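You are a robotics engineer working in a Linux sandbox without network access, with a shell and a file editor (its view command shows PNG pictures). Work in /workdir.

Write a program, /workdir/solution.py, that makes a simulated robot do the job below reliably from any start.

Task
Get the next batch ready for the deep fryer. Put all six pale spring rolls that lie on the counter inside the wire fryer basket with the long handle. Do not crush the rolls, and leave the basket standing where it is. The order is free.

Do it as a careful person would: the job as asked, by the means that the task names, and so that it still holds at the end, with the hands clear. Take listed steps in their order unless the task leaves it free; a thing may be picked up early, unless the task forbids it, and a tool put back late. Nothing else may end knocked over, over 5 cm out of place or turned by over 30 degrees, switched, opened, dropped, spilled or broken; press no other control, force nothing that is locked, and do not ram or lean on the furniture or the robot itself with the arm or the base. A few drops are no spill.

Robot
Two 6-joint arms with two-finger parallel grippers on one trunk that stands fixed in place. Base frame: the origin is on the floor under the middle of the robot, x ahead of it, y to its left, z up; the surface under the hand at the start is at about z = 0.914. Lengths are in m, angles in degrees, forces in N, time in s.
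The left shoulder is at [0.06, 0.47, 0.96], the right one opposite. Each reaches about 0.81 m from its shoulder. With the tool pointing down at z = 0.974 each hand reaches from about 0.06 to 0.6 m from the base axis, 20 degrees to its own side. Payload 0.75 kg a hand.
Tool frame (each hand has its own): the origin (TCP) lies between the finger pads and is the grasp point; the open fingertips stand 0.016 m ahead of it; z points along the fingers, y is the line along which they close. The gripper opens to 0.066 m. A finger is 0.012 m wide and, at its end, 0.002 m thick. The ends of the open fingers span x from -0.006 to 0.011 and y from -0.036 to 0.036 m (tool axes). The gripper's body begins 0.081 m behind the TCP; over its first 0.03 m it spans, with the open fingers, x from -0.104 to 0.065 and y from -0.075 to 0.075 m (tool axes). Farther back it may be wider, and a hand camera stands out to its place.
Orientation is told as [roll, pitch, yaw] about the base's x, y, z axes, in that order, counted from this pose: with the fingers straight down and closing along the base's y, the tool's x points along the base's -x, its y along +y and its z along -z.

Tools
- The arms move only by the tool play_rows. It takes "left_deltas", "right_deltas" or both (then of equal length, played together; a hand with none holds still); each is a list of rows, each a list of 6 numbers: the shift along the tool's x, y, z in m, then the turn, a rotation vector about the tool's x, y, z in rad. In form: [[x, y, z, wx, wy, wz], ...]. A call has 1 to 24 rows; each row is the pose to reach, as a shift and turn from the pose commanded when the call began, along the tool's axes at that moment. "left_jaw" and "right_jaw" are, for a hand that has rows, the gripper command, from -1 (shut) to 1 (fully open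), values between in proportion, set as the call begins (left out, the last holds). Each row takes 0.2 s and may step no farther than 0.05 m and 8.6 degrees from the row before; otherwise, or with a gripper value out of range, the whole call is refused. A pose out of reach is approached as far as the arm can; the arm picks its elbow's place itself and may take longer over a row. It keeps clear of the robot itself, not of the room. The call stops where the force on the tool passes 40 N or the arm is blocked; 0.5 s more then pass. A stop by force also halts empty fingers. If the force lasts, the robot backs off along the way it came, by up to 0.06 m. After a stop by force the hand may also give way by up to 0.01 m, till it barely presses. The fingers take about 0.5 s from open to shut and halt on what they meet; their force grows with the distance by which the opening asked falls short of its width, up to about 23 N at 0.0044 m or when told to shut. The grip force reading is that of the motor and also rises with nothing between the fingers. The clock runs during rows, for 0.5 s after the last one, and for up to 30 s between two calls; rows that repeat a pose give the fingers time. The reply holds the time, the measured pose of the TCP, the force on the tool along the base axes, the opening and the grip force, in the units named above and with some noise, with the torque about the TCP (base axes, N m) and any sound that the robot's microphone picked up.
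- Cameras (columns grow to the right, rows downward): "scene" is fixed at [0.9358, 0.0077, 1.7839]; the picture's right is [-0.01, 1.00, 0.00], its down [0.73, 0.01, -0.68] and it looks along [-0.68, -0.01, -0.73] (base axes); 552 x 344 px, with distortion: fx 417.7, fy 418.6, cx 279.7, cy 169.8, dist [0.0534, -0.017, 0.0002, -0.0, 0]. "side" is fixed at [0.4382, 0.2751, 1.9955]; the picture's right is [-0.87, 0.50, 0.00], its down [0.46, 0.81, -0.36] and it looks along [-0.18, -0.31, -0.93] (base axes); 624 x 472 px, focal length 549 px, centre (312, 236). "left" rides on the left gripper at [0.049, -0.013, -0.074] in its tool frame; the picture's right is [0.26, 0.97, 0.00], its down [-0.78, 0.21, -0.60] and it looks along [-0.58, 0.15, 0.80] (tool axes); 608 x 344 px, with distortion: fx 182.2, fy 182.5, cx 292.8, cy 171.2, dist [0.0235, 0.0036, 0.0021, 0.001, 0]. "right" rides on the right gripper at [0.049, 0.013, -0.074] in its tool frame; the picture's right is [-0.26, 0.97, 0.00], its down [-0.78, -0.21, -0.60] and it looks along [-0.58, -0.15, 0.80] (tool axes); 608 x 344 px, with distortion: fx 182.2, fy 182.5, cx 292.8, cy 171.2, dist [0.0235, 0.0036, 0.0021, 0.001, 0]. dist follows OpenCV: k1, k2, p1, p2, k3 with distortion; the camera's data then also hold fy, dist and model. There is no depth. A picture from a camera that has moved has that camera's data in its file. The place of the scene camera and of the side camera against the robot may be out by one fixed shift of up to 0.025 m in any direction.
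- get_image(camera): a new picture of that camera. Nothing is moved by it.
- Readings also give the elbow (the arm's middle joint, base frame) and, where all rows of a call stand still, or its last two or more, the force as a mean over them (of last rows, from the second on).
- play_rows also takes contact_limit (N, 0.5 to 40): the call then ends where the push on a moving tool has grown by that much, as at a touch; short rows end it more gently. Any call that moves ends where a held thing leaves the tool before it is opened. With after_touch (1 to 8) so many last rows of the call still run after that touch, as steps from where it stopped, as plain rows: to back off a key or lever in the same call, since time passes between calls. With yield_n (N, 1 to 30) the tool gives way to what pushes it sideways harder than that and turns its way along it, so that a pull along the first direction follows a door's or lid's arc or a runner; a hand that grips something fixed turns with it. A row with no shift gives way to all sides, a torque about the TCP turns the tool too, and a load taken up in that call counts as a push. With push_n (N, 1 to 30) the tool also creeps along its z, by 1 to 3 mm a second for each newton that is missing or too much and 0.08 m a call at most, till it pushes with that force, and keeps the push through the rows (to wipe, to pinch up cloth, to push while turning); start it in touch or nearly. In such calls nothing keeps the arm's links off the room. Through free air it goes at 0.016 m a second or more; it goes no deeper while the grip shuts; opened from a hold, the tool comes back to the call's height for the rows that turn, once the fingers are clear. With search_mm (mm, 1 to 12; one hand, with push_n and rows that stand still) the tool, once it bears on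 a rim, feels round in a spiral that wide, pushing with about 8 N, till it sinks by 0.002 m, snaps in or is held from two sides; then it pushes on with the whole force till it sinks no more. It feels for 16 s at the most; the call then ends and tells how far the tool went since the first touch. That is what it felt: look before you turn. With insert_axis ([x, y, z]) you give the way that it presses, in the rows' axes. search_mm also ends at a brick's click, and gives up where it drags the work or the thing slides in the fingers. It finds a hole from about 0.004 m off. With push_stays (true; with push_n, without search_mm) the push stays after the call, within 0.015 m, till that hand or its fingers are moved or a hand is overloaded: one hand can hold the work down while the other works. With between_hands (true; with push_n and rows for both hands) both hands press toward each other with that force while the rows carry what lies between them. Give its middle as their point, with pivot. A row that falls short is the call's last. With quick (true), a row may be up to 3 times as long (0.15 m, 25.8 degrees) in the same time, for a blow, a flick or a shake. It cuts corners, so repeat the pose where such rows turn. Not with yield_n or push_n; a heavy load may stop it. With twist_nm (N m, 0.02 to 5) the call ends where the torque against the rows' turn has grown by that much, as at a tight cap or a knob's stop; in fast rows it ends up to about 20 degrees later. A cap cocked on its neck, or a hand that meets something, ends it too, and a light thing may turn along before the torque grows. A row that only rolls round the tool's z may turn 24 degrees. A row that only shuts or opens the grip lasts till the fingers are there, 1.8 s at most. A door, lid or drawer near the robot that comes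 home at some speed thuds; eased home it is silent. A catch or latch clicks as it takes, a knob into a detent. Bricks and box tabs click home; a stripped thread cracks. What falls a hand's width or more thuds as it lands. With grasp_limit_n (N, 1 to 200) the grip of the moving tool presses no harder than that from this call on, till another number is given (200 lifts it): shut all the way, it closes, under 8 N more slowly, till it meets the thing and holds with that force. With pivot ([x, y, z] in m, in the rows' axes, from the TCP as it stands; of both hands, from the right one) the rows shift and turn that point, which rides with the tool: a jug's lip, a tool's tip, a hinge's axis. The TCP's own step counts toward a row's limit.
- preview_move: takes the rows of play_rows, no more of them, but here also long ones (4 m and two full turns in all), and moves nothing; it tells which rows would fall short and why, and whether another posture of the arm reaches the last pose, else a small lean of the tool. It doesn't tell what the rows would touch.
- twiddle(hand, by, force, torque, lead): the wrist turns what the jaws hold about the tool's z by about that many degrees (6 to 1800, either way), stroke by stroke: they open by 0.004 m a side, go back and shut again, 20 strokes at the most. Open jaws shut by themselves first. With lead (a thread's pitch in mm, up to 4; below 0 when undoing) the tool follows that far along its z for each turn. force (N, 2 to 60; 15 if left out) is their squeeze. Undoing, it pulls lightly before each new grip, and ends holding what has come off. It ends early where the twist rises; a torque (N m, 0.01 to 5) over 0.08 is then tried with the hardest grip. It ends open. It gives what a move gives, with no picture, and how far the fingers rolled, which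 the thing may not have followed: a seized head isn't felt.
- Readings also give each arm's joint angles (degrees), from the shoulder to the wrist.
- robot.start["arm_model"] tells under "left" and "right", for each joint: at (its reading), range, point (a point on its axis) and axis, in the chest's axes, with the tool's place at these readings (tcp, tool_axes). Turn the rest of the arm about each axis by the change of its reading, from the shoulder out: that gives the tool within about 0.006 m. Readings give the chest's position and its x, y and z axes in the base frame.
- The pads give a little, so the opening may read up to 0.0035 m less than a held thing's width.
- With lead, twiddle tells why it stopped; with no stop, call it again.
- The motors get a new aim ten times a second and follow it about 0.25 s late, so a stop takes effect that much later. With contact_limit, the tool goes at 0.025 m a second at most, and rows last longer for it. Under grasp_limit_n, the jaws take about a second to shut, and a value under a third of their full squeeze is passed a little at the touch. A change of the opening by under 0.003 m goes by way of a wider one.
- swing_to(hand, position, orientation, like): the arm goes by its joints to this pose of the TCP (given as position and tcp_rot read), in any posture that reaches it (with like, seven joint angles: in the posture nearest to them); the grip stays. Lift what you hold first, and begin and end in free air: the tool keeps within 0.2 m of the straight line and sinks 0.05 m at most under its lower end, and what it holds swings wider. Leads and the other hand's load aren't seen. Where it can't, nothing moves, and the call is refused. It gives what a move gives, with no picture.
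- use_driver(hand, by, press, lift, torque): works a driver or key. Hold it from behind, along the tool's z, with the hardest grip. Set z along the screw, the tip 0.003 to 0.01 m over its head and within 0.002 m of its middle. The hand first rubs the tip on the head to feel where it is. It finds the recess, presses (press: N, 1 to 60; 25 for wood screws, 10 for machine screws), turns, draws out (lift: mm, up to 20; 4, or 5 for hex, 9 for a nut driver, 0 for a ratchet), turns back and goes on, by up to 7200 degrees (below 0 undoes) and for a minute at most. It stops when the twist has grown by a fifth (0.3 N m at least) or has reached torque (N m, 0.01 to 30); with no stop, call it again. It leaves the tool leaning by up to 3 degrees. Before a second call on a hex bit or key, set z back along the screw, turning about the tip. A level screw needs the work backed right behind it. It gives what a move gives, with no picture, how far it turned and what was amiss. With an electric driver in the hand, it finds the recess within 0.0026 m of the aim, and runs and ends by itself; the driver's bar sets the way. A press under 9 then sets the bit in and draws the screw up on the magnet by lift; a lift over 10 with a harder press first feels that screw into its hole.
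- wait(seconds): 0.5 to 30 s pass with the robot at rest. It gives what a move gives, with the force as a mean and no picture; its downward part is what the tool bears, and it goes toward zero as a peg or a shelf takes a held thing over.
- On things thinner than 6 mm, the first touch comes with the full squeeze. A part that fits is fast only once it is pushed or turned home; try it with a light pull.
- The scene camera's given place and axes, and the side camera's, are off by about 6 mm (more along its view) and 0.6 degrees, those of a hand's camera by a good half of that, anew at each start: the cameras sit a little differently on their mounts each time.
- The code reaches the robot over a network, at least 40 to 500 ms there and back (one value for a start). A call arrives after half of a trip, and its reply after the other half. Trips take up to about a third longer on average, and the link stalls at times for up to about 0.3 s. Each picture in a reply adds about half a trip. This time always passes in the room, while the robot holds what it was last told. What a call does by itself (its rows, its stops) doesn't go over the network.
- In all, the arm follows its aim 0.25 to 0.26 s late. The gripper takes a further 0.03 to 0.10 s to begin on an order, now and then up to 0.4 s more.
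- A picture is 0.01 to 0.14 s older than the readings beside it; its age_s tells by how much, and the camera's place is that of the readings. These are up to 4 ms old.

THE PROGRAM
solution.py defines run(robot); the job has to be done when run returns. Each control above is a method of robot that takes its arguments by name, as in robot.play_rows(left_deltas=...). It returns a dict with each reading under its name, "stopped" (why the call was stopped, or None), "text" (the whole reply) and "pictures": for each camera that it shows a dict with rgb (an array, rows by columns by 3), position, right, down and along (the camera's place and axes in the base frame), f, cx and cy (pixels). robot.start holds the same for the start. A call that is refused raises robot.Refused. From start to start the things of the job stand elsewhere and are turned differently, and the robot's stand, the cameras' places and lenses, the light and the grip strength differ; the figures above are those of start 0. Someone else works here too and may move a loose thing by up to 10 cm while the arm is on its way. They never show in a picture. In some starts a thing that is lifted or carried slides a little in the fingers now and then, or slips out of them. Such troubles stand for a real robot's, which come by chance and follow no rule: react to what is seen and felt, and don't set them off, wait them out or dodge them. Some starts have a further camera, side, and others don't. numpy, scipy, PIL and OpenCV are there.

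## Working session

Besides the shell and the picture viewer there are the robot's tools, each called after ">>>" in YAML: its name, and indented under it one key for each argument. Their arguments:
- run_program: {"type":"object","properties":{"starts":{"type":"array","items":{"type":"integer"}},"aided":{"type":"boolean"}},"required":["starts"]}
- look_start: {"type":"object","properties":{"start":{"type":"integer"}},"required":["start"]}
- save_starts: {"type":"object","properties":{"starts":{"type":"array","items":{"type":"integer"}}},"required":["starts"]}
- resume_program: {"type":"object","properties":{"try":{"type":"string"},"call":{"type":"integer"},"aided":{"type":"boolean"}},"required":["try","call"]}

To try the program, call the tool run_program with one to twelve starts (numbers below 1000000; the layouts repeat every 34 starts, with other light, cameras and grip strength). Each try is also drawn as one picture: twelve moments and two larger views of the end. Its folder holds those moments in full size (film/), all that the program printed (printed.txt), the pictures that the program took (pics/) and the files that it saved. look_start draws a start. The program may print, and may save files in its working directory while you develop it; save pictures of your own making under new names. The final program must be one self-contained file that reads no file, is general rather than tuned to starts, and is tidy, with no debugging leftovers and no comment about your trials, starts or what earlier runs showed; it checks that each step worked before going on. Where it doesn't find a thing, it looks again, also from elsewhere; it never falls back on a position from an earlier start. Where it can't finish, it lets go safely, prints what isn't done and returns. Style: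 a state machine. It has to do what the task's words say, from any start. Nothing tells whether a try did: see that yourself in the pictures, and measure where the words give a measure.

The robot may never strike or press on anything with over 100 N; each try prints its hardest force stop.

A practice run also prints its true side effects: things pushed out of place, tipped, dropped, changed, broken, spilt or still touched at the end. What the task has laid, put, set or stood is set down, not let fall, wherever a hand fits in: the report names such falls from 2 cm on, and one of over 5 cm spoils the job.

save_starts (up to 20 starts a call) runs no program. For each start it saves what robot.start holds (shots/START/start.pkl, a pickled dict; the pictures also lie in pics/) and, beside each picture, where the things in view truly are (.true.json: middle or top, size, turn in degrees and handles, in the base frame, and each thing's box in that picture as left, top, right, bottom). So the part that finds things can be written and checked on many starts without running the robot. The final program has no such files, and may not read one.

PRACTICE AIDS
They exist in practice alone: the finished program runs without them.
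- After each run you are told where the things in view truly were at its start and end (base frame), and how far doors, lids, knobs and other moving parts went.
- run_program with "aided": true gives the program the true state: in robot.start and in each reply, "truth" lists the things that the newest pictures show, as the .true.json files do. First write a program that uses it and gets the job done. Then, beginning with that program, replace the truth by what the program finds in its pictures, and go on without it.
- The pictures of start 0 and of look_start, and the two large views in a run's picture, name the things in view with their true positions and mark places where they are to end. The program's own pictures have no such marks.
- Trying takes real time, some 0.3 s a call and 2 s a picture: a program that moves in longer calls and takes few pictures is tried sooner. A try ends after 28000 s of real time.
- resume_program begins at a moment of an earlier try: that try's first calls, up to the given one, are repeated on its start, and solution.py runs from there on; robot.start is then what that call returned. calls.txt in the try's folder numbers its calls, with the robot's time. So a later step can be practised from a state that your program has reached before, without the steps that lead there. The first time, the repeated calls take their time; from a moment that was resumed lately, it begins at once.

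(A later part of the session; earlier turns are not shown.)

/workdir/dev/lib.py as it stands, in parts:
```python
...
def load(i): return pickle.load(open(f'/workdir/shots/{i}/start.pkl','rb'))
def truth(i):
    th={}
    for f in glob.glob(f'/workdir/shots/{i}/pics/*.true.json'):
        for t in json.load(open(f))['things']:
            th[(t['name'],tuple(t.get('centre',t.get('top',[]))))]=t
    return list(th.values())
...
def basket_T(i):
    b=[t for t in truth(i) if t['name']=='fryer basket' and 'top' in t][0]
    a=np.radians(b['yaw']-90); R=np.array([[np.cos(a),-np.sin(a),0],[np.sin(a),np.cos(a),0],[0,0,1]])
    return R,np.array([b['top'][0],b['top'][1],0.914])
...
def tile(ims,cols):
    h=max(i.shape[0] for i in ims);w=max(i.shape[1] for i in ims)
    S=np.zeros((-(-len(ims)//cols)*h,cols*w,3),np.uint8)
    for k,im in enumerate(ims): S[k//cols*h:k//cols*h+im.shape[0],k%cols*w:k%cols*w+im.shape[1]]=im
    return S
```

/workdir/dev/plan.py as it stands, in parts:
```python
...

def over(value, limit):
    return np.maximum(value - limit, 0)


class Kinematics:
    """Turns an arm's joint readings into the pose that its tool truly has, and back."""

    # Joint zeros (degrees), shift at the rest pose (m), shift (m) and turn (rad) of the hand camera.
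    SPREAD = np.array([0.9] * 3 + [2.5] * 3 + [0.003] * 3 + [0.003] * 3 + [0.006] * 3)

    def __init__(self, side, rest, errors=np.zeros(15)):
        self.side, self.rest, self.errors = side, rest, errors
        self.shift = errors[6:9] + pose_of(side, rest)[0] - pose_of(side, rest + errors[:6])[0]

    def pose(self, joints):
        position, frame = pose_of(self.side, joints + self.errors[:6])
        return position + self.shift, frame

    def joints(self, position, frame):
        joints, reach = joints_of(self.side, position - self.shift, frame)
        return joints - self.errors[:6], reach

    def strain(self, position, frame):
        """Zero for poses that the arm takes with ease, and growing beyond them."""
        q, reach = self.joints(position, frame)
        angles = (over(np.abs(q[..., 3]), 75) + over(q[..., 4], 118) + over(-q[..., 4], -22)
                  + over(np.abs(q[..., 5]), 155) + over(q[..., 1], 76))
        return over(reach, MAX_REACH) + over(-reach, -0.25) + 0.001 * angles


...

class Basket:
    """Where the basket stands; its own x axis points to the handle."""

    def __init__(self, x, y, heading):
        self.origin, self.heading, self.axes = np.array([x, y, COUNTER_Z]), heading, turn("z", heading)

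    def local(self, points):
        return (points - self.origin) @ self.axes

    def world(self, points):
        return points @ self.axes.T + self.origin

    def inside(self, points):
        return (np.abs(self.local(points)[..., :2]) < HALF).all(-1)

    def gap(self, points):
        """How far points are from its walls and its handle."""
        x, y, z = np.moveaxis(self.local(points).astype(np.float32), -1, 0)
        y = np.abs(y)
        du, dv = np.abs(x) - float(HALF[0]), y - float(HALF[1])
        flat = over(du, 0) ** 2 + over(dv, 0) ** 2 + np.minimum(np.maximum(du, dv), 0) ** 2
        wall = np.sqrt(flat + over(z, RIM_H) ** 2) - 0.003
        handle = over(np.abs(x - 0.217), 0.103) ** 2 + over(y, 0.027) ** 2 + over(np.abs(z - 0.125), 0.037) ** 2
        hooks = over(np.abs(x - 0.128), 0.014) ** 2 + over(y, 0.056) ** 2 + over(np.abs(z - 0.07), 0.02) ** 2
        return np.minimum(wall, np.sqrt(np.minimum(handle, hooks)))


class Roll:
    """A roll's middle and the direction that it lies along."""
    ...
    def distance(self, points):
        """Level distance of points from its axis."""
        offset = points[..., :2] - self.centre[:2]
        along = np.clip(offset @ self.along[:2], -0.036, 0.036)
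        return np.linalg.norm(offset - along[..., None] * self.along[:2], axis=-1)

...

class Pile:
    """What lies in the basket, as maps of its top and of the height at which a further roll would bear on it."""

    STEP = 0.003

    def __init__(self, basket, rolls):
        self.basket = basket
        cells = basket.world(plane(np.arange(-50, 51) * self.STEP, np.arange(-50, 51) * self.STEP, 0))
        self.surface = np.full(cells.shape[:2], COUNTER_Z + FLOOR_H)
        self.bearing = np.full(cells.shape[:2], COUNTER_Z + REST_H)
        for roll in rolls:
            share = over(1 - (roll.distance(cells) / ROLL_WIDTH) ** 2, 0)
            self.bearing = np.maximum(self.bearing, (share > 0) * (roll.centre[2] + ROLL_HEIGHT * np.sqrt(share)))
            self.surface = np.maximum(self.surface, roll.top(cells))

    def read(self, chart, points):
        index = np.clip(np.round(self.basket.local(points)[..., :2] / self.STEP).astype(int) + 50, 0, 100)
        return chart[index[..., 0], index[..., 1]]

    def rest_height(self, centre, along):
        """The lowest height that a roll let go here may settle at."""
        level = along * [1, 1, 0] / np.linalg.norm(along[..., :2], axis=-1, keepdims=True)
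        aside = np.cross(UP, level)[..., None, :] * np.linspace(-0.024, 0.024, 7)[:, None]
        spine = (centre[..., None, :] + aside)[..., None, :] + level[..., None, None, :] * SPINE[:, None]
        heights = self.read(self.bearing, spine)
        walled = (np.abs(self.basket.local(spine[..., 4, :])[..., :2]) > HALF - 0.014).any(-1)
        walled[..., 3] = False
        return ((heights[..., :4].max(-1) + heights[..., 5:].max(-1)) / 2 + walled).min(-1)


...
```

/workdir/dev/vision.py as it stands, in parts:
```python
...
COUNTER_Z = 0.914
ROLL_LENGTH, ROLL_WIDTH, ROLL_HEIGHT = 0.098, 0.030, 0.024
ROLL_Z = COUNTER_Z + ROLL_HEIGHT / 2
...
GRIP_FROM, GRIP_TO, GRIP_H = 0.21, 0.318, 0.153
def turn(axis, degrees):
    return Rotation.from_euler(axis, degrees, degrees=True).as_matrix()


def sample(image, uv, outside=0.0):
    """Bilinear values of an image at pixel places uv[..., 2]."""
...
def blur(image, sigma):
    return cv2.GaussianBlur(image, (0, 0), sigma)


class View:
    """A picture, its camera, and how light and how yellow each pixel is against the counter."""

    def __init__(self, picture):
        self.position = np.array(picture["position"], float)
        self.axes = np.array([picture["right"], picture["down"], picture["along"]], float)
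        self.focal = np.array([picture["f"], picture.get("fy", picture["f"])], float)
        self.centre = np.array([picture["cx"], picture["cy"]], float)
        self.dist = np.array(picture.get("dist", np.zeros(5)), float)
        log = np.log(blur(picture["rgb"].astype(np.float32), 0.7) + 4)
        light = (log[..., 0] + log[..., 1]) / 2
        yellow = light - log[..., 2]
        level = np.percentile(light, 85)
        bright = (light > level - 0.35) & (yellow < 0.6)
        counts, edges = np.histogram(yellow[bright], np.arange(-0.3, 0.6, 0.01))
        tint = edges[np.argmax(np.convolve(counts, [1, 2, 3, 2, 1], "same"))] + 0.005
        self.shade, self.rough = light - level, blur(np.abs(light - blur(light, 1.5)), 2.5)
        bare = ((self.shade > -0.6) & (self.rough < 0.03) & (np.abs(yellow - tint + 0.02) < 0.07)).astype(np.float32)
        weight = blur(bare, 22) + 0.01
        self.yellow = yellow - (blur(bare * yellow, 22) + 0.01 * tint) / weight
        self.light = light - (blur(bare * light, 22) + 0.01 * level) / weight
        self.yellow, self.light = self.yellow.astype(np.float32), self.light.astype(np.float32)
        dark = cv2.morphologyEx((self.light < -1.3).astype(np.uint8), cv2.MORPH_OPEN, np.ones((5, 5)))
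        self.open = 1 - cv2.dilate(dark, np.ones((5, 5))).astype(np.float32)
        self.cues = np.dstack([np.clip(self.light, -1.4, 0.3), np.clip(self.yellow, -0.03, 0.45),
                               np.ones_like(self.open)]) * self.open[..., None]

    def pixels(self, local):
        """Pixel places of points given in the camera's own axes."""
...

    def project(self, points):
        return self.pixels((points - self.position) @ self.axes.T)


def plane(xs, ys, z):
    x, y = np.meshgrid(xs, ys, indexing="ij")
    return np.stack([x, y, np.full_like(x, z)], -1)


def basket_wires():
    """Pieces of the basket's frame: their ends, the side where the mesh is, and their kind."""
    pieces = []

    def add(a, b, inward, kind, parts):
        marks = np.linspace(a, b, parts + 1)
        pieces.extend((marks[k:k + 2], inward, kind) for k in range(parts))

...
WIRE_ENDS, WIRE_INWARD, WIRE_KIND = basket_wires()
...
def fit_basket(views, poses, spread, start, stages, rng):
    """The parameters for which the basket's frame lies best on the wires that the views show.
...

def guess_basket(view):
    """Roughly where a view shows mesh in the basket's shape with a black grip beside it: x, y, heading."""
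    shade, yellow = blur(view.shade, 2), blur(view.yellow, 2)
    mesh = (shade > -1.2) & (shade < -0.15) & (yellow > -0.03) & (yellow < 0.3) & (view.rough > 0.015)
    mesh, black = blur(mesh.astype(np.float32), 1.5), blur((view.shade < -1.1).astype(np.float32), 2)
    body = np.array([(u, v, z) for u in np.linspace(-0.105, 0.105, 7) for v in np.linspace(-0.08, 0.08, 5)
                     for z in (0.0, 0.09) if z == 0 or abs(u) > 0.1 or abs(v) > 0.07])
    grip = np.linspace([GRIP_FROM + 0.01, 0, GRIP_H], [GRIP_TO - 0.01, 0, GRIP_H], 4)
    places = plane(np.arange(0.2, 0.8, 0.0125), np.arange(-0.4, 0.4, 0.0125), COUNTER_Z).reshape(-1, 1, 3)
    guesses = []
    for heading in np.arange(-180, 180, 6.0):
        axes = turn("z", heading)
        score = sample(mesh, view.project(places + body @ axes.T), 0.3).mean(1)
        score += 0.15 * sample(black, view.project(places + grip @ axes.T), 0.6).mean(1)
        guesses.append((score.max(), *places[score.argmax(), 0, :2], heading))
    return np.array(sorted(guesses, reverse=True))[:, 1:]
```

```bash
cd /workdir; python3 - <<'E'
s=open('dev/vision.py').read()
s=s[:s.index('def guess_basket')]+'''def guess_basket(view):
    """Rough places (x, y, heading) where a view shows mesh in the basket's shape, the likeliest first."""
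    shade, yellow = blur(view.shade, 1.5), blur(view.yellow, 1.5)
    mesh = (shade > -1.2) * (yellow > -0.03) * (yellow < 0.3) * np.clip((view.rough - 0.008) / 0.012, 0, 1)
    mesh = blur(mesh * np.clip(0.4 - 2 * shade, 0, 1).astype(np.float32), 1.5)
    body = np.array([(u, v, z) for u in np.linspace(-0.105, 0.105, 7) for v in np.linspace(-0.08, 0.08, 5)
                     for z in (0.0, 0.09) if z == 0 or abs(u) > 0.1 or abs(v) > 0.07])
    places = plane(np.arange(0.2, 0.8, 0.0125), np.arange(-0.4, 0.4, 0.0125), COUNTER_Z).reshape(-1, 1, 3)
    guesses = []
    for heading in np.arange(-90, 90, 7.5):
        score = sample(mesh, view.project(places + body @ turn("z", heading).T), 0.3).mean(1)
        guesses.append((score.max(), *places[score.argmax(), 0, :2], heading))
    return np.array(sorted(guesses, reverse=True))[:, 1:]


def grip_darkness(view, origin, heading):
    """How much darker the handle's grip is than what lies beside it."""
    line = np.linspace([GRIP_FROM + 0.01, 0, GRIP_H], [GRIP_TO - 0.01, 0, GRIP_H], 8)
    points = line + np.array([[0, 0, 0], [0, 0.04, 0], [0, -0.04, 0]])[:, None]
    shade = sample(view.shade, view.project(points @ turn("z", heading).T + origin), -0.5)
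    return np.mean(np.maximum(shade[1], shade[2]) - shade[0])
'''
open('dev/vision.py','w').write(s)
E
cat > dev/t_glob.py <<'E'
import sys,time; sys.path.insert(0,'dev')
from lib import *
from vision import *
np.set_printoptions(precision=0,suppress=True,linewidth=200)
def fit_fixed(v,g,rng):
    o=np.array([g[0],g[1],COUNTER_Z])
    def poses(x):
        return [(v.axes@turn('z',g[2]+x[3]),v.axes@(o+x[:3]-v.position))]
    x,f,s=fit_basket([v],poses,np.array([.02,.02,.015,6]),np.zeros(4),(12,6,3,2),rng)
    return o+x[:3],g[2]+x[3],f[0],s[0]
for i in range(34):
    S=load(i); R,t=basket_T(i); h=np.degrees(np.arctan2(R[1,0],R[0,0])); rng=np.random.default_rng(0)
    for c in ('scene','side'):
        v=View(S['pictures'][c]); t0=time.time(); G=guess_basket(v); t1=time.time()
        F=[fit_fixed(v,g,rng) for g in G]
        o,a,f,s=max(F,key=lambda f:f[2])
        print(i,c[:2],np.r_[(o-t)*1e3,a-h],'%.0f/%.0f'%(f,s),''.join('#' if k[2]>0.85*f else '.' for k in F),'%.2f %.2f'%(grip_darkness(v,o,a),grip_darkness(v,o,a+180)),end='  |  ' if c=='scene' else '\n')
print(t1-t0,time.time()-t1)
E
python3 dev/t_glob.py
```

```text
0 sc [-13.  -6.  -5.   0.] 28/39 ######.................. 0.51 0.21  |  0 si [-6. -6. -1.  1.] 32/39 ######.................. 1.07 0.04
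1 sc [-36.   0. -17.  -0.] 27/39 #####.#................. 1.00 -0.04  |  1 si [-15.   8.   9.  -0.] 26/40 ####.................... 1.00 0.08
2 sc [-21.   2. -23.   1.] 26/42 ####.##................. 1.43 0.01  |  2 si [-21.   5.   4.   0.] 31/36 ######.................. 1.14 0.04
3 sc [ -8. -23.  -1.   1.] 25/39 #####...#............... 0.78 0.02  |  3 si [  1. -16.  15.   0.] 27/38 #####................... 0.88 0.19
4 sc [-16.  -6.  -5.   0.] 24/43 ##.#.#.#.#.............. 1.43 0.00  |  4 si [-20.  -2.   3.   0.] 33/42 #####................... 1.11 0.04
5 sc [ -6. -14.  27.  -2.] 23/37 #####................... 1.24 0.03  |  5 si [-10. -14. -12.   0.] 33/40 #####...#............... 1.10 0.22
6 sc [-4. -7. -5. -1.] 26/40 ####...#.......#........ 1.28 0.05  |  6 si [ -5. -15.  -6.  -1.] 32/36 ######.................. 0.79 0.17
7 sc [ 10.  -4. -25.  -1.] 27/41 ####.#.................. 0.85 0.03  |  7 si [15. -9. -0. -0.] 33/39 ####.#.................. 0.89 0.06
8 sc [-4.  3. -8.  0.] 29/39 ###.#.......#......#.... 1.30 0.03  |  8 si [-16.  -0.  -4.   0.] 29/36 ######.................. 0.47 0.03
9 sc [  0.   0. -11.   1.] 25/40 ####.#.....#.#.......... 1.31 0.02  |  9 si [-10.  18.   5.   0.] 34/38 #####...#.#............. 0.15 0.11
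10 sc [-27.  13.   4.   1.] 18/42 #####................... 0.80 0.04  |  10 si [ 7. 14. 16. -0.] 27/33 ######.#................ 1.33 0.05
11 sc [31.  2. -6. -1.] 30/39 #####..#.....#.......... 1.36 0.02  |  11 si [11.  2. -4. -0.] 31/37 #####...#............... 0.93 0.08
12 sc [  6. -14.   6.  -0.] 26/37 #####.#...#............. 1.17 0.05  |  12 si [  7. -14.  -1.   1.] 32/36 ######...#.............. 1.13 0.05
13 sc [11.  4. -8. -0.] 27/43 #####................... 1.22 0.02  |  13 si [16.  9. -4. -0.] 28/40 #####................... 1.13 0.03
14 sc [ -6. -21. -24.  -0.] 27/39 ####...#..#..#.......... 1.37 0.03  |  14 si [ -8. -13.  -5.   0.] 31/37 ######.................. 1.18 0.05
15 sc [15. -4.  0. -1.] 20/36 .#..#.#...##.......#.... 1.12 0.01  |  15 si [ 5. 13. -4. -1.] 28/37 ######.................. 1.14 0.20
16 sc [-9. 11. -6.  0.] 24/39 ######...........#...... 1.36 0.01  |  16 si [ 9. 24.  2.  0.] 31/41 ###.....#............... 0.77 0.08
17 sc [-18.  -8.   1.  -0.] 27/40 #######................. 0.97 0.02  |  17 si [-9. 14.  2.  0.] 31/38 #####................... 0.97 0.10
18 sc [ 17.   4. -19.   0.] 27/39 ######.#................ 1.34 0.03  |  18 si [9. 1. 2. 0.] 30/39 #####................... 0.89 0.06
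19 sc [ -5. -11.  -2.  -0.] 25/41 ####.....#..#........... 1.34 0.04  |  19 si [-14. -19.  -3.   1.] 28/36 #######................. 1.22 0.26
20 sc [-8. -6.  8.  1.] 25/41 #####.#..#.............. 1.23 0.00  |  20 si [-13. -13.  -9.   0.] 32/39 #####................... 0.82 0.03
21 sc [23. 10. -1. -0.] 27/42 ####.................... 0.98 0.02  |  21 si [11.  4.  1.  0.] 27/38 ####.#.......#.......... 1.02 0.02
22 sc [-22.  21.  -4.  -1.] 21/41 ######.................. 1.14 -0.03  |  22 si [-2. 21. -6. -0.] 26/40 ###..#.................. 0.98 0.03
23 sc [-20.  17. -28.  -0.] 20/40 ###..#.........#........ 1.17 0.04  |  23 si [-24.   8.  -0.   0.] 24/38 ####...#................ 1.11 0.24
24 sc [ 11.   1. -23.  -2.] 25/39 ####.....#....#..#...... 1.23 -0.02  |  24 si [  6. -13.  23.  -1.] 27/38 #####.#................. 1.09 0.02
25 sc [ 2. 11. -7.  0.] 18/41 #####................... 1.18 0.06  |  25 si [-11.   9.  13.  -0.] 26/32 ######.##............... 1.35 0.08
26 sc [-1.  3. -2. -1.] 25/38 #####...##.............. 1.30 0.06  |  26 si [13.  4.  0. -1.] 31/40 ####...#................ 0.81 0.06
27 sc [ -9.   8. -17.   2.] 28/39 .......###........#.#.## 1.54 0.04  |  27 si [-16.  -9.  13.   0.] 31/40 ####.#.................. 0.96 0.17
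28 sc [ -0. -15.  -7.   1.] 28/41 #####.#...........#..... 1.46 0.04  |  28 si [ 8. -5.  2.  0.] 28/38 #####................... 0.93 0.19
29 sc [-20. -16. -11.   1.] 17/41 ####.#.................. 1.40 0.09  |  29 si [-18.  -4.  -2.  -0.] 26/40 #.#.#.#..#....#......... 1.14 -0.00
30 sc [-25.  -2. -18.  -2.] 27/37 #######................. 1.16 0.18  |  30 si [-10.   3.   6.  -0.] 33/37 #####.......#........... 0.98 0.23
31 sc [-10.  -8.  -1.  -0.] 25/42 #####................... 1.01 0.12  |  31 si [-10. -14.   7.   0.] 31/37 #####................... 0.00 0.31
32 sc [22.  1.  1.  0.] 34/44 ####.#.................. 1.14 0.03  |  32 si [  7. -12.  11.   0.] 33/37 ######.................. 0.00 0.43
33 sc [ -4. -23. -21.   1.] 22/37 #####................... 1.22 0.05  |  33 si [ 10. -13.   1.  -0.] 34/40 #####.......#........... 0.88 0.23
0.3673267364501953 1.073948621749878
```

```bash
cd /workdir
cat > dev/t_feat2.py <<'E'
import sys; sys.path.insert(0,'dev')
from lib import *
from vision import *
ims=[]
for i,k in ((0,3),(8,20),(18,5),(18,25)):
    e=pickle.load(open(f'runs/006_start{i}/log.pkl','rb'))[k]
    p=e['pics'][e['side']]; v=View(p)
    lg=np.log(blur(p['rgb'].astype(np.float32),.7)+4); red=lg[...,0]-lg[...,1]; red-=np.median(red[(np.abs(v.yellow)<.03)&(v.shade>-.4)])
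    f=lambda a,lo,hi: cv2.cvtColor(np.clip((a-lo)/(hi-lo)*255,0,255).astype(np.uint8),cv2.COLOR_GRAY2BGR)
    ims+=[p['rgb'][:,:,::-1],f(v.light,-1,.3),f(v.yellow,-.1,.5)]
cv2.imwrite('dev/c.png',tile(ims,3))
E
python3 dev/t_feat2.py
```

```text
(no output)
```

View /workdir/dev/c.png

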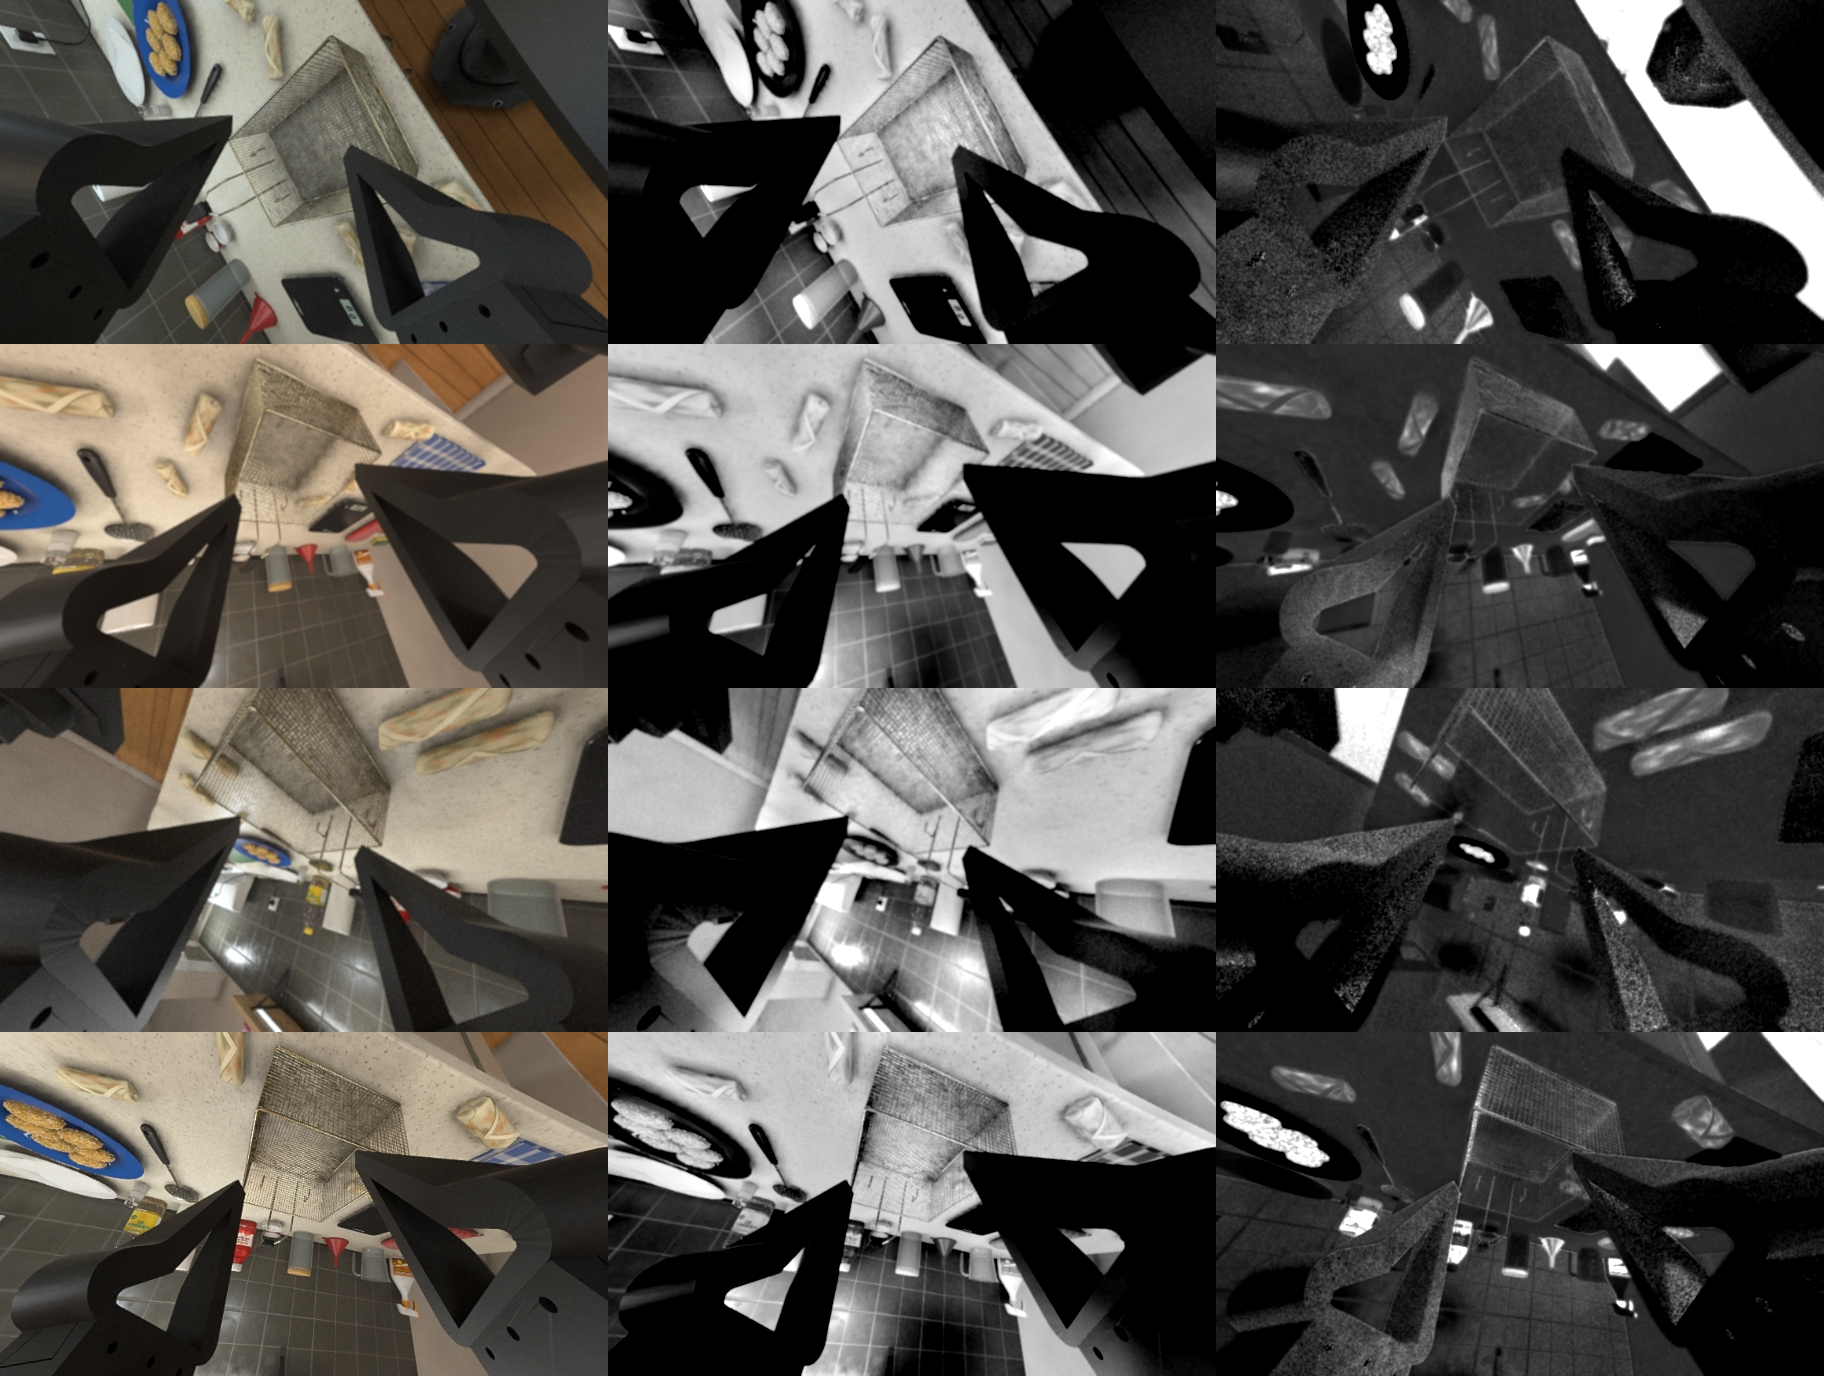

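```bash
cd /workdir; python3 - <<'E'
s=open('dev/vision.py').read()
s=s.replace('''class View:
''','''def ramp(value, zero, one):
    return np.clip((value - zero) / (one - zero), 0, 1)


class View:
''')
s=s.replace('''                               np.ones_like(self.open)]) * self.open[..., None]
''','''                               np.ones_like(self.open)]) * self.open[..., None]
        self.pastry = ramp(self.yellow, 0.03, 0.1) * ramp(self.yellow, 0.56, 0.44) * ramp(self.light, -1.0, -0.6)
''')
s+='''

def roll_fit(view, signs, poses, height):
    """For rolls at poses [x, y, heading]: the mean sign within their outlines, and just round them."""
    along = np.stack([np.cos(np.radians(poses[:, 2])), np.sin(np.radians(poses[:, 2])), 0 * poses[:, 2]], -1)
    across = along[:, [1, 0, 2]] * [-1, 1, 0]
    centre = np.column_stack([poses[:, :2], np.full(len(poses), height)])
    ray = (centre - view.position) / (view.position[2] - height)
    long = ROLL_LENGTH / 2 + 0.006 * np.abs((ray * along).sum(1, keepdims=True))
    wide = np.hypot(ROLL_WIDTH / 2, ROLL_HEIGHT / 2 * (ray * across).sum(1, keepdims=True))
    inner = [(a, b) for a in (-0.93, -0.8, -0.55, -0.2, 0.2, 0.55, 0.8, 0.93) for b in (-0.8, -0.45, 0, 0.45, 0.8)]
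    outer = [(a, b) for a in (-0.85, -0.5, -0.17, 0.17, 0.5, 0.85) for b in (-1.5, -1.2, 1.2, 1.5)]
    outer += [(a, b) for a in (-1.2, -1.08, 1.08, 1.2) for b in (-0.6, 0, 0.6)]
    spots = np.array(inner + outer) @ np.stack([along * long, across * wide], 1) + centre[:, None]
    values = sample(signs, view.project(spots))
    return values[:, :len(inner)].mean(1), values[:, len(inner):].mean(1)


def find_rolls(view, signs, places, height, rng):
    """Poses and scores of the rolls near these places; signs is +1 on pastry, -1 off it, 0 where hidden."""
    places = places[sample(blur(signs, 1.0), view.project(places)) > 0.2, :2]
    headings = np.arange(0, 180, 15.0)
    poses = np.column_stack([places.repeat(len(headings), 0), np.tile(headings, len(places))])
    found = []
    if len(poses):
        inner, outer = roll_fit(view, signs, poses, height)
        scores = (inner - outer) / 2 * (inner > 0.15)
    while len(poses) and scores.max() > 0.3:
        pose = poses[scores.argmax()]
        for size in (1.0, 0.6, 0.35):
            trials = pose + rng.normal(size=(300, 3)) * [0.005, 0.005, 8] * size
            inner, outer = roll_fit(view, signs, trials, height)
            pose = trials[np.argsort(outer - inner)[:12]].mean(0)
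        inner, outer = roll_fit(view, signs, pose[None], height)
        roll = Roll([*pose[:2], height], pose[2], (inner[0] - outer[0]) / 2 * (inner[0] > 0.3))
        scores[scores.argmax()] = 0
        scores[roll.distance(poses) < 0.02] = 0
        if roll.score > 0.4 and all(other.distance(roll.centre) > 0.02 for other in found):
            found.append(roll)
    return found
'''
p=open('dev/plan.py').read()
a,b=p.index('class Basket:'),p.index('class Pile:')
blk=p[a:b]; p=p[:a]+p[b:]
ov=p[p.index('def over('):p.index('class Kinematics')]; p=p.replace(ov,'')
s=s.replace('class View:\n',ov+blk+'class View:\n')
s=s.replace('''    def project(self, points):
        return self.pixels((points - self.position) @ self.axes.T)
''','''    def project(self, points):
        return self.pixels((points - self.position) @ self.axes.T)

    def outline(self, points):
        """A mask of the pixels that the hull of these points covers."""
        mask = np.zeros_like(self.open)
        points = points[(points - self.position) @ self.axes[2] > 0.01]
        if len(points):
            cv2.fillConvexPoly(mask, cv2.convexHull(np.round(self.project(points)).astype(np.int32)), 1)
        return mask

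    def counter_signs(self, basket):
        """+1 on pastry, -1 off it and 0 where the basket or something dark hides the counter."""
        frame = np.linspace(*np.moveaxis(WIRE_ENDS[WIRE_KIND < 3], 1, 0), 4).reshape(-1, 3) * 1.03
        return (2 * self.pastry - 1) * self.open * (1 - self.outline(basket.world(frame)))
''')
open('dev/vision.py','w').write(s); open('dev/plan.py','w').write(p)
E
cat > dev/t_rolls.py <<'E'
import sys,time; sys.path.insert(0,'dev')
from lib import *
from vision import *
np.set_printoptions(precision=0,suppress=True,linewidth=200)
def align(v,B,rng):
    def poses(x):
        E=Rotation.from_rotvec(x[3:]).as_matrix()
        return [(v.axes@E@B.axes, v.axes@(B.origin+x[:3]-v.position))]
    sp=np.array([.015]*3+[.01]*3)
    c=[fit_basket([v],poses,sp,rng.normal(size=6)*sp*.5,(12,6,3,2),rng) for k in range(5)]
    x,f,s=max(c,key=lambda c:c[1][0])
    E=Rotation.from_rotvec(x[3:]).as_matrix()
    v.position=B.origin+E.T@(v.position-B.origin-x[:3]); v.axes=v.axes@E
    return f[0]/s[0]
E_=[]
for i in range(34):
    S=load(i); R,t=basket_T(i); B=Basket(*t[:2],np.degrees(np.arctan2(R[1,0],R[0,0]))); rng=np.random.default_rng(0)
    T=[t for t in truth(i) if t['name']=='spring roll']
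    for c in ('scene','side'):
        v=View(S['pictures'][c]); q=align(v,B,rng); t0=time.time()
        F=find_rolls(v,v.counter_signs(B),plane(np.arange(.15,.85,.006),np.arange(-.65,.65,.006),ROLL_Z).reshape(-1,3),ROLL_Z,rng)
        out=[]
        for r in F:
            d=[np.linalg.norm(r.centre[:2]-t['centre'][:2]) for t in T]; k=np.argmin(d)
            if d[k]<.045: out.append('%d/%d(%d)'%(d[k]*1e3,abs((r.heading-T[k]['yaw']+90)%180-90),r.score*100))
            else: out.append('FALSE%s(%d)'%(r.centre[:2]*100,r.score*100))
        print(i,c[:2],'%.2f'%q,*out,end='  |  ' if c=='scene' else '\n')
print(time.time()-t0)
E
python3 dev/t_rolls.py
```

```text
0 sc 0.69 4/0(89) 5/0(82) 6/1(74) 6/1(75) 3/0(78) 3/1(66) FALSE[ 24. -56.](44)  |  0 si 0.80 6/0(84) 6/0(83) 0/0(86) 1/0(85) 4/0(72) 3/1(70) FALSE[ 66. -50.](45) FALSE[ 61. -49.](43) FALSE[ 73. -46.](41)
1 sc 0.67 4/0(89) 9/0(79) 2/1(84) 7/1(77) 3/1(71) 6/0(72)  |  1 si 0.65 3/0(78) 1/0(79) 4/0(75) 6/0(78) 1/0(70) 1/0(69) FALSE[ 25. -21.](49) FALSE[22. 18.](49) FALSE[18. -5.](50) FALSE[ 25. -27.](43) FALSE[69. 58.](46) FALSE[83. 53.](41) FALSE[83. 48.](42) FALSE[ 23. -10.](41)
2 sc 0.62 4/0(84) 4/2(84) 6/0(73) 7/1(78) 1/0(70) 5/0(58) FALSE[ 30. -11.](46) FALSE[ 67. -55.](47) FALSE[ 32. -31.](42) FALSE[32.  5.](40) FALSE[ 71. -57.](46)  |  2 si 0.86 3/0(80) 7/0(86) 3/0(84) 6/1(72) 5/0(86) 3/0(73)
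3 sc 0.69 3/1(85) 2/0(84) 3/0(74) 5/2(77) 2/0(71) 6/0(64) FALSE[32. 35.](43)  |  3 si 0.72 5/0(85) 4/1(79) 3/1(88) 6/0(79) 7/0(77) 5/0(84)
4 sc 0.56 5/1(79) 4/0(82) 5/1(69) 2/0(75) 4/0(71) 2/1(70) FALSE[32. 29.](52) FALSE[32. 36.](47) FALSE[ 32. -18.](49) FALSE[ 32. -11.](50) FALSE[32.  8.](46) FALSE[32. 42.](45) FALSE[32. 49.](48) FALSE[ 75. -48.](43)  |  4 si 0.81 3/0(89) 0/0(89) 1/0(91) 5/0(78) 6/1(79) 3/0(90) FALSE[29. 20.](49) FALSE[74. 62.](45) FALSE[ 30. -18.](42) FALSE[76. 61.](40)
5 sc 0.63 6/0(80) 12/2(78) 7/2(74) 14/2(68) 10/0(69) 12/0(60) FALSE[65. 54.](47) FALSE[ 38. -23.](40)  |  5 si 0.83 2/0(87) 6/0(84) 6/0(81) 3/0(81) 6/0(82) 3/0(73) FALSE[ 80. -48.](42) FALSE[ 71. -44.](47) FALSE[ 72. -49.](42)
6 sc 0.70 4/9(66) 5/0(62) 4/0(60) 3/0(58) 4/1(54) FALSE[ 31. -27.](45) FALSE[62. 62.](54) 7/1(45) FALSE[ 31. -41.](47) FALSE[20. 59.](42) FALSE[65. 65.](41) FALSE[66. 59.](40)  |  6 si 0.88 1/1(71) 3/2(62) 1/0(65) 4/2(63) 2/0(65) 3/1(59)
7 sc 0.68 3/0(82) 1/0(76) 4/1(78) 2/0(78) 0/1(81) 4/0(80) FALSE[ 27. -62.](41) FALSE[ 23. -59.](41)  |  7 si 0.84 0/0(78) 3/1(83) 2/1(90) 0/1(79) 0/0(81) 0/0(73) FALSE[ 74. -61.](52)
8 sc 0.75 3/0(79) 1/0(72) 4/1(70) 4/0(67) 9/1(60) 4/0(56) FALSE[60. 64.](46) FALSE[57. 61.](50) FALSE[82. 64.](40)  |  8 si 0.84 4/0(88) 2/0(84) 2/0(81) 4/0(81) 1/0(80) 4/0(81)
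9 sc 0.64 5/1(73) 4/3(71) FALSE[51. 30.](66) 6/3(65) 7/0(60) FALSE[18. 62.](50) 2/10(44) FALSE[ 57. -51.](46) FALSE[ 22. -56.](43) FALSE[ 58. -46.](42) FALSE[ 66. -50.](43) FALSE[ 75. -15.](40) FALSE[ 78. -11.](40)  |  9 si 0.89 3/0(84) 3/0(91) 2/1(85) 2/1(77) 5/0(72) 10/1(66) 30/45(50)
10 sc 0.64 2/1(84) 1/1(89) 5/0(85) 5/2(75) 5/0(78) FALSE[ 26. -57.](58) FALSE[29. 19.](48) FALSE[ 30. -37.](49) FALSE[ 79. -62.](44) FALSE[ 72. -37.](42) FALSE[ 26. -51.](49) FALSE[ 30. -14.](40) 38/65(46) FALSE[ 71. -40.](42)  |  10 si 0.91 4/0(81) 3/0(83) 2/0(87) 4/3(82) 2/1(78) 2/0(69) FALSE[26. 17.](45)
11 sc 0.73 6/1(84) 2/0(84) 2/0(82) 3/2(84) 5/0(78) 5/1(73) FALSE[ 67. -46.](43) FALSE[ 62. -44.](47)  |  11 si 0.83 2/0(86) 3/0(82) 2/1(81) 2/0(78) 2/0(84) 1/0(81)
12 sc 0.69 5/1(72) 13/12(61) 1/3(45) FALSE[60. 59.](45) FALSE[57. 56.](45) 5/2(41) FALSE[82. 58.](40) FALSE[69. 63.](44)  |  12 si 0.91 1/0(87) 6/0(82) 3/1(87) 3/0(86) 4/0(75) 4/0(79)
13 sc 0.63 0/0(83) 1/0(90) 2/2(79) 0/0(87) 3/1(82) 4/0(72) FALSE[ 83. -23.](53) FALSE[ 74. -63.](48) FALSE[ 70. -60.](45) FALSE[24. -6.](44) FALSE[ 71. -44.](41)  |  13 si 0.70 5/0(75) 5/0(84) 1/1(77) 1/0(78) 0/0(83) 2/0(77) FALSE[23. 25.](48) FALSE[82. 61.](41)
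14 sc 0.72 2/1(73) 0/0(77) 0/1(82) 5/1(66) 2/1(68) 2/1(59) FALSE[ 21. -64.](45) FALSE[64. 63.](43) FALSE[55. 59.](45)  |  14 si 0.85 8/0(84) 2/0(90) 4/0(84) 5/0(76) 2/0(86) 7/0(80) FALSE[ 22. -54.](40)
15 sc 0.56 2/1(84) 2/0(76) 2/1(77) 3/1(81) 2/0(69) FALSE[34. 43.](50) FALSE[27. 24.](49) FALSE[ 82. -49.](45) FALSE[31. 40.](45) FALSE[ 73. -46.](43) FALSE[31. 46.](44) FALSE[ 25. -40.](44) FALSE[ 73. -51.](44) FALSE[ 78. -43.](44) FALSE[79. 50.](41) FALSE[30. 23.](41)  |  15 si 0.76 6/0(87) 6/0(86) 9/0(74) 7/0(78) 6/0(70) 7/0(74)
16 sc 0.70 6/0(74) 1/0(73) 2/0(66) 3/0(61) 4/4(51) FALSE[74. 58.](44) FALSE[62. 52.](52) FALSE[65. 54.](47)  |  16 si 0.75 0/0(83) 1/0(86) 6/0(89) 3/0(83) 2/0(82) 4/0(80) FALSE[ 28. -52.](53)
17 sc 0.69 3/0(84) 4/3(72) 0/0(77) 5/1(64) 11/7(42) FALSE[81. 61.](42) FALSE[59. 63.](43) FALSE[56. 60.](42)  |  17 si 0.81 5/0(89) 3/0(90) 1/0(85) 3/0(87) 3/2(82) 3/0(80)
18 sc 0.70 2/0(74) 4/1(70) 0/0(74) 0/5(60) 3/0(60) 0/0(49) FALSE[65. 59.](47) FALSE[62. 56.](44)  |  18 si 0.78 3/1(87) 0/0(81) 3/0(77) 1/1(78) 1/0(90) 4/0(73) FALSE[ 67. -43.](42) FALSE[ 76. -47.](41)
19 sc 0.63 4/0(82) 1/1(82) 7/2(62) 8/0(70) 9/1(60) FALSE[67. 57.](50) FALSE[70. 59.](46) 2/5(44) FALSE[70. 54.](43) 30/44(41)  |  19 si 0.80 5/0(84) 4/0(82) 4/2(82) 5/2(77) 0/0(76) 4/0(74) FALSE[ 73. -48.](44) FALSE[ 80. -47.](41)
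20 sc 0.66 4/0(79) 4/0(79) 4/1(73) 8/0(68) 11/5(70) 3/0(71)  |  20 si 0.85 2/0(92) 3/0(83) 2/0(87) 4/1(83) 3/1(76) 2/2(77) FALSE[ 65. -50.](44) FALSE[ 59. -52.](41) FALSE[ 68. -45.](43)
21 sc 0.65 3/1(89) 5/0(85) 2/0(81) 1/3(75) 3/0(82) 2/0(59) FALSE[25. 28.](50) FALSE[24. 15.](42) FALSE[ 67. -45.](46) FALSE[ 74. -40.](42) FALSE[ 63. -44.](45) FALSE[ 73. -45.](44)  |  21 si 0.78 4/0(84) 4/1(77) 3/1(76) 3/1(81) 4/0(83) 3/0(74)
22 sc 0.51 1/1(84) 2/0(75) 5/0(73) 3/0(78) 5/1(77) 4/1(79) FALSE[ 22. -61.](52) FALSE[ 19. -57.](49)  |  22 si 0.67 1/0(84) 2/1(81) 2/0(84) 3/0(83) 1/0(91) 1/0(76)
23 sc 0.53 4/1(76) 1/0(82) 4/0(84) 6/0(76) 2/0(71) 3/2(59) FALSE[ 36. -22.](41)  |  23 si 0.72 6/0(83) 1/0(76) 8/0(77) 3/0(81) 5/0(79) 6/0(78) FALSE[ 35. -48.](47)
24 sc 0.62 3/0(82) 3/2(76) 8/1(77) 6/1(76) 8/0(82) 4/3(64) FALSE[ 32. -23.](51) FALSE[ 32. -51.](49) FALSE[ 32. -33.](49) FALSE[65. 55.](47) FALSE[62. 58.](51) FALSE[ 32. -45.](43) FALSE[ 17. -60.](40)  |  24 si 0.73 5/1(85) 6/1(84) 8/1(85) 7/0(74) 4/0(90) 8/0(74) FALSE[ 32. -18.](45)
25 sc 0.42 2/0(82) 4/0(77) 2/1(66) 2/0(73) 2/0(70) FALSE[ 44. -41.](41) FALSE[70. 54.](40) FALSE[ 47. -44.](40) FALSE[79. 57.](44) FALSE[30. -0.](47)  |  25 si 0.88 4/0(87) 2/0(81) 4/0(77) 3/0(73) 8/0(71) 3/0(70)
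26 sc 0.65 4/0(85) 1/0(79) 3/2(86) 3/0(73) 3/0(70) 8/7(49) FALSE[59. 64.](44) FALSE[56. 61.](53) FALSE[60. 59.](43)  |  26 si 0.80 1/0(89) 3/1(87) 1/0(93) 1/0(81) 2/0(82) 2/1(66)
27 sc 0.72 6/2(78) 9/2(70) 0/8(70) 7/0(68) 9/1(69) 7/8(51) FALSE[63. 56.](52) FALSE[66. 59.](46) FALSE[76. 63.](46) FALSE[67. 54.](41)  |  27 si 0.76 5/0(93) 5/0(83) 4/0(86) 1/0(90) 6/1(76) 6/0(83) FALSE[29. 21.](43) FALSE[27. -8.](43)
28 sc 0.68 1/0(81) 1/2(82) 1/0(81) 3/1(58) 7/0(49) 2/2(48) FALSE[62. 57.](53) FALSE[65. 59.](46) FALSE[75. 63.](41) FALSE[84. 57.](42) FALSE[ 30. -34.](42)  |  28 si 0.80 1/1(82) 1/0(82) 1/0(87) 1/1(81) 0/0(79) 0/0(78)
29 sc 0.45 5/0(82) 6/1(84) 4/0(77) 5/0(76) 2/2(78) 4/2(59) FALSE[ 32. -24.](40) FALSE[32. 27.](41)  |  29 si 0.66 6/0(87) 6/1(81) 9/0(76) 6/0(71) 5/1(80) 6/0(70) FALSE[64. 59.](44) FALSE[73. 63.](44) FALSE[84. 59.](42)
30 sc 0.79 1/1(92) 3/1(76) 1/0(82) 6/1(79) 4/1(73) 1/1(53) FALSE[ 31. -32.](49) FALSE[31. 16.](50) FALSE[ 31. -15.](50) FALSE[ 31. -27.](46) FALSE[ 31. -46.](46) FALSE[ 31. -38.](46) FALSE[ 31. -21.](45)  |  30 si 0.87 6/0(86) 2/0(84) 2/1(75) 1/0(72) 2/1(71) 6/1(80)
31 sc 0.59 3/1(88) 2/0(78) 3/1(68) 2/0(53) 4/7(42) FALSE[ 76. -49.](41) 6/3(42) FALSE[ 72. -50.](41)  |  31 si 0.89 3/0(85) 2/0(77) 4/1(82) 5/3(78) 2/0(85) 2/0(78)
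32 sc 0.80 5/1(86) 4/0(84) 7/0(77) 2/0(73) 2/1(75) 6/0(57) FALSE[ 40. -28.](46) FALSE[ 63. -44.](43)  |  32 si 0.88 2/0(87) 8/0(89) 5/0(83) 6/0(85) 2/0(83) 4/0(75)
33 sc 0.61 4/0(89) 6/0(87) 0/0(75) 3/0(75) 5/0(76) 1/0(82) FALSE[32. 24.](56) FALSE[ 31. -38.](51) FALSE[ 31. -27.](48) FALSE[ 31. -21.](49) FALSE[ 31. -15.](50) FALSE[32. 30.](47) FALSE[32. -6.](55) FALSE[ 75. -38.](42)  |  33 si 0.85 1/0(81) 0/0(86) 2/0(92) 1/0(85) 1/0(77) 1/0(80)
0.09042644500732422
```

```bash
cd /workdir; python3 - <<'E'
s=open('dev/vision.py').read()
s=s.replace('''        self.yellow = yellow - (blur(bare * yellow, 22) + 0.01 * tint) / weight
''','''        red = log[..., 0] - log[..., 1]
        red = red - (blur(bare * red, 22) + 0.01 * np.median(red[bright])) / weight
        self.yellow = yellow - (blur(bare * yellow, 22) + 0.01 * tint) / weight
''')
s=s.replace('''ramp(self.light, -1.0, -0.6)
''','''ramp(self.light, -1.0, -0.6)
        self.pastry *= ramp(red - 0.3 * self.yellow, 0.06, 0.02)
        self.red = red
''')
open('dev/vision.py','w').write(s)
E
cat > dev/t_feat.py <<'E'
import sys; sys.path.insert(0,'dev')
from lib import *
from vision import *
ims=[]
for i,c in ((9,'scene'),(9,'side'),(33,'scene'),(6,'scene')):
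    S=load(i)
    p=S['pictures'][c]; v=View(p)
    f=lambda a,lo,hi: cv2.cvtColor(np.clip((a-lo)/(hi-lo)*255,0,255).astype(np.uint8),cv2.COLOR_GRAY2BGR)
    row=[p['rgb'][:,:,::-1],f(v.red-.3*v.yellow,-.1,.15),f(v.pastry,0,1)]
    G=plane(np.arange(.8,.2,-.002),np.arange(.62,-.62,-.002),ROLL_Z)
    ims+=[sample(np.ascontiguousarray(a),v.project(G)) for a in row]
cv2.imwrite('dev/c.png',tile(ims,3))
print([(t['centre'],t['yaw']) for t in truth(9) if t['name']=='spring roll'])
E
python3 dev/t_feat.py
```

```text
[([0.326, -0.141, 0.926], 166.0), ([0.499, -0.157, 0.925], -42.0), ([0.256, -0.275, 0.926], -120.0), ([0.471, 0.176, 0.926], -64.0), ([0.382, 0.158, 0.926], -88.0), ([0.269, 0.232, 0.927], 11.0)]
```

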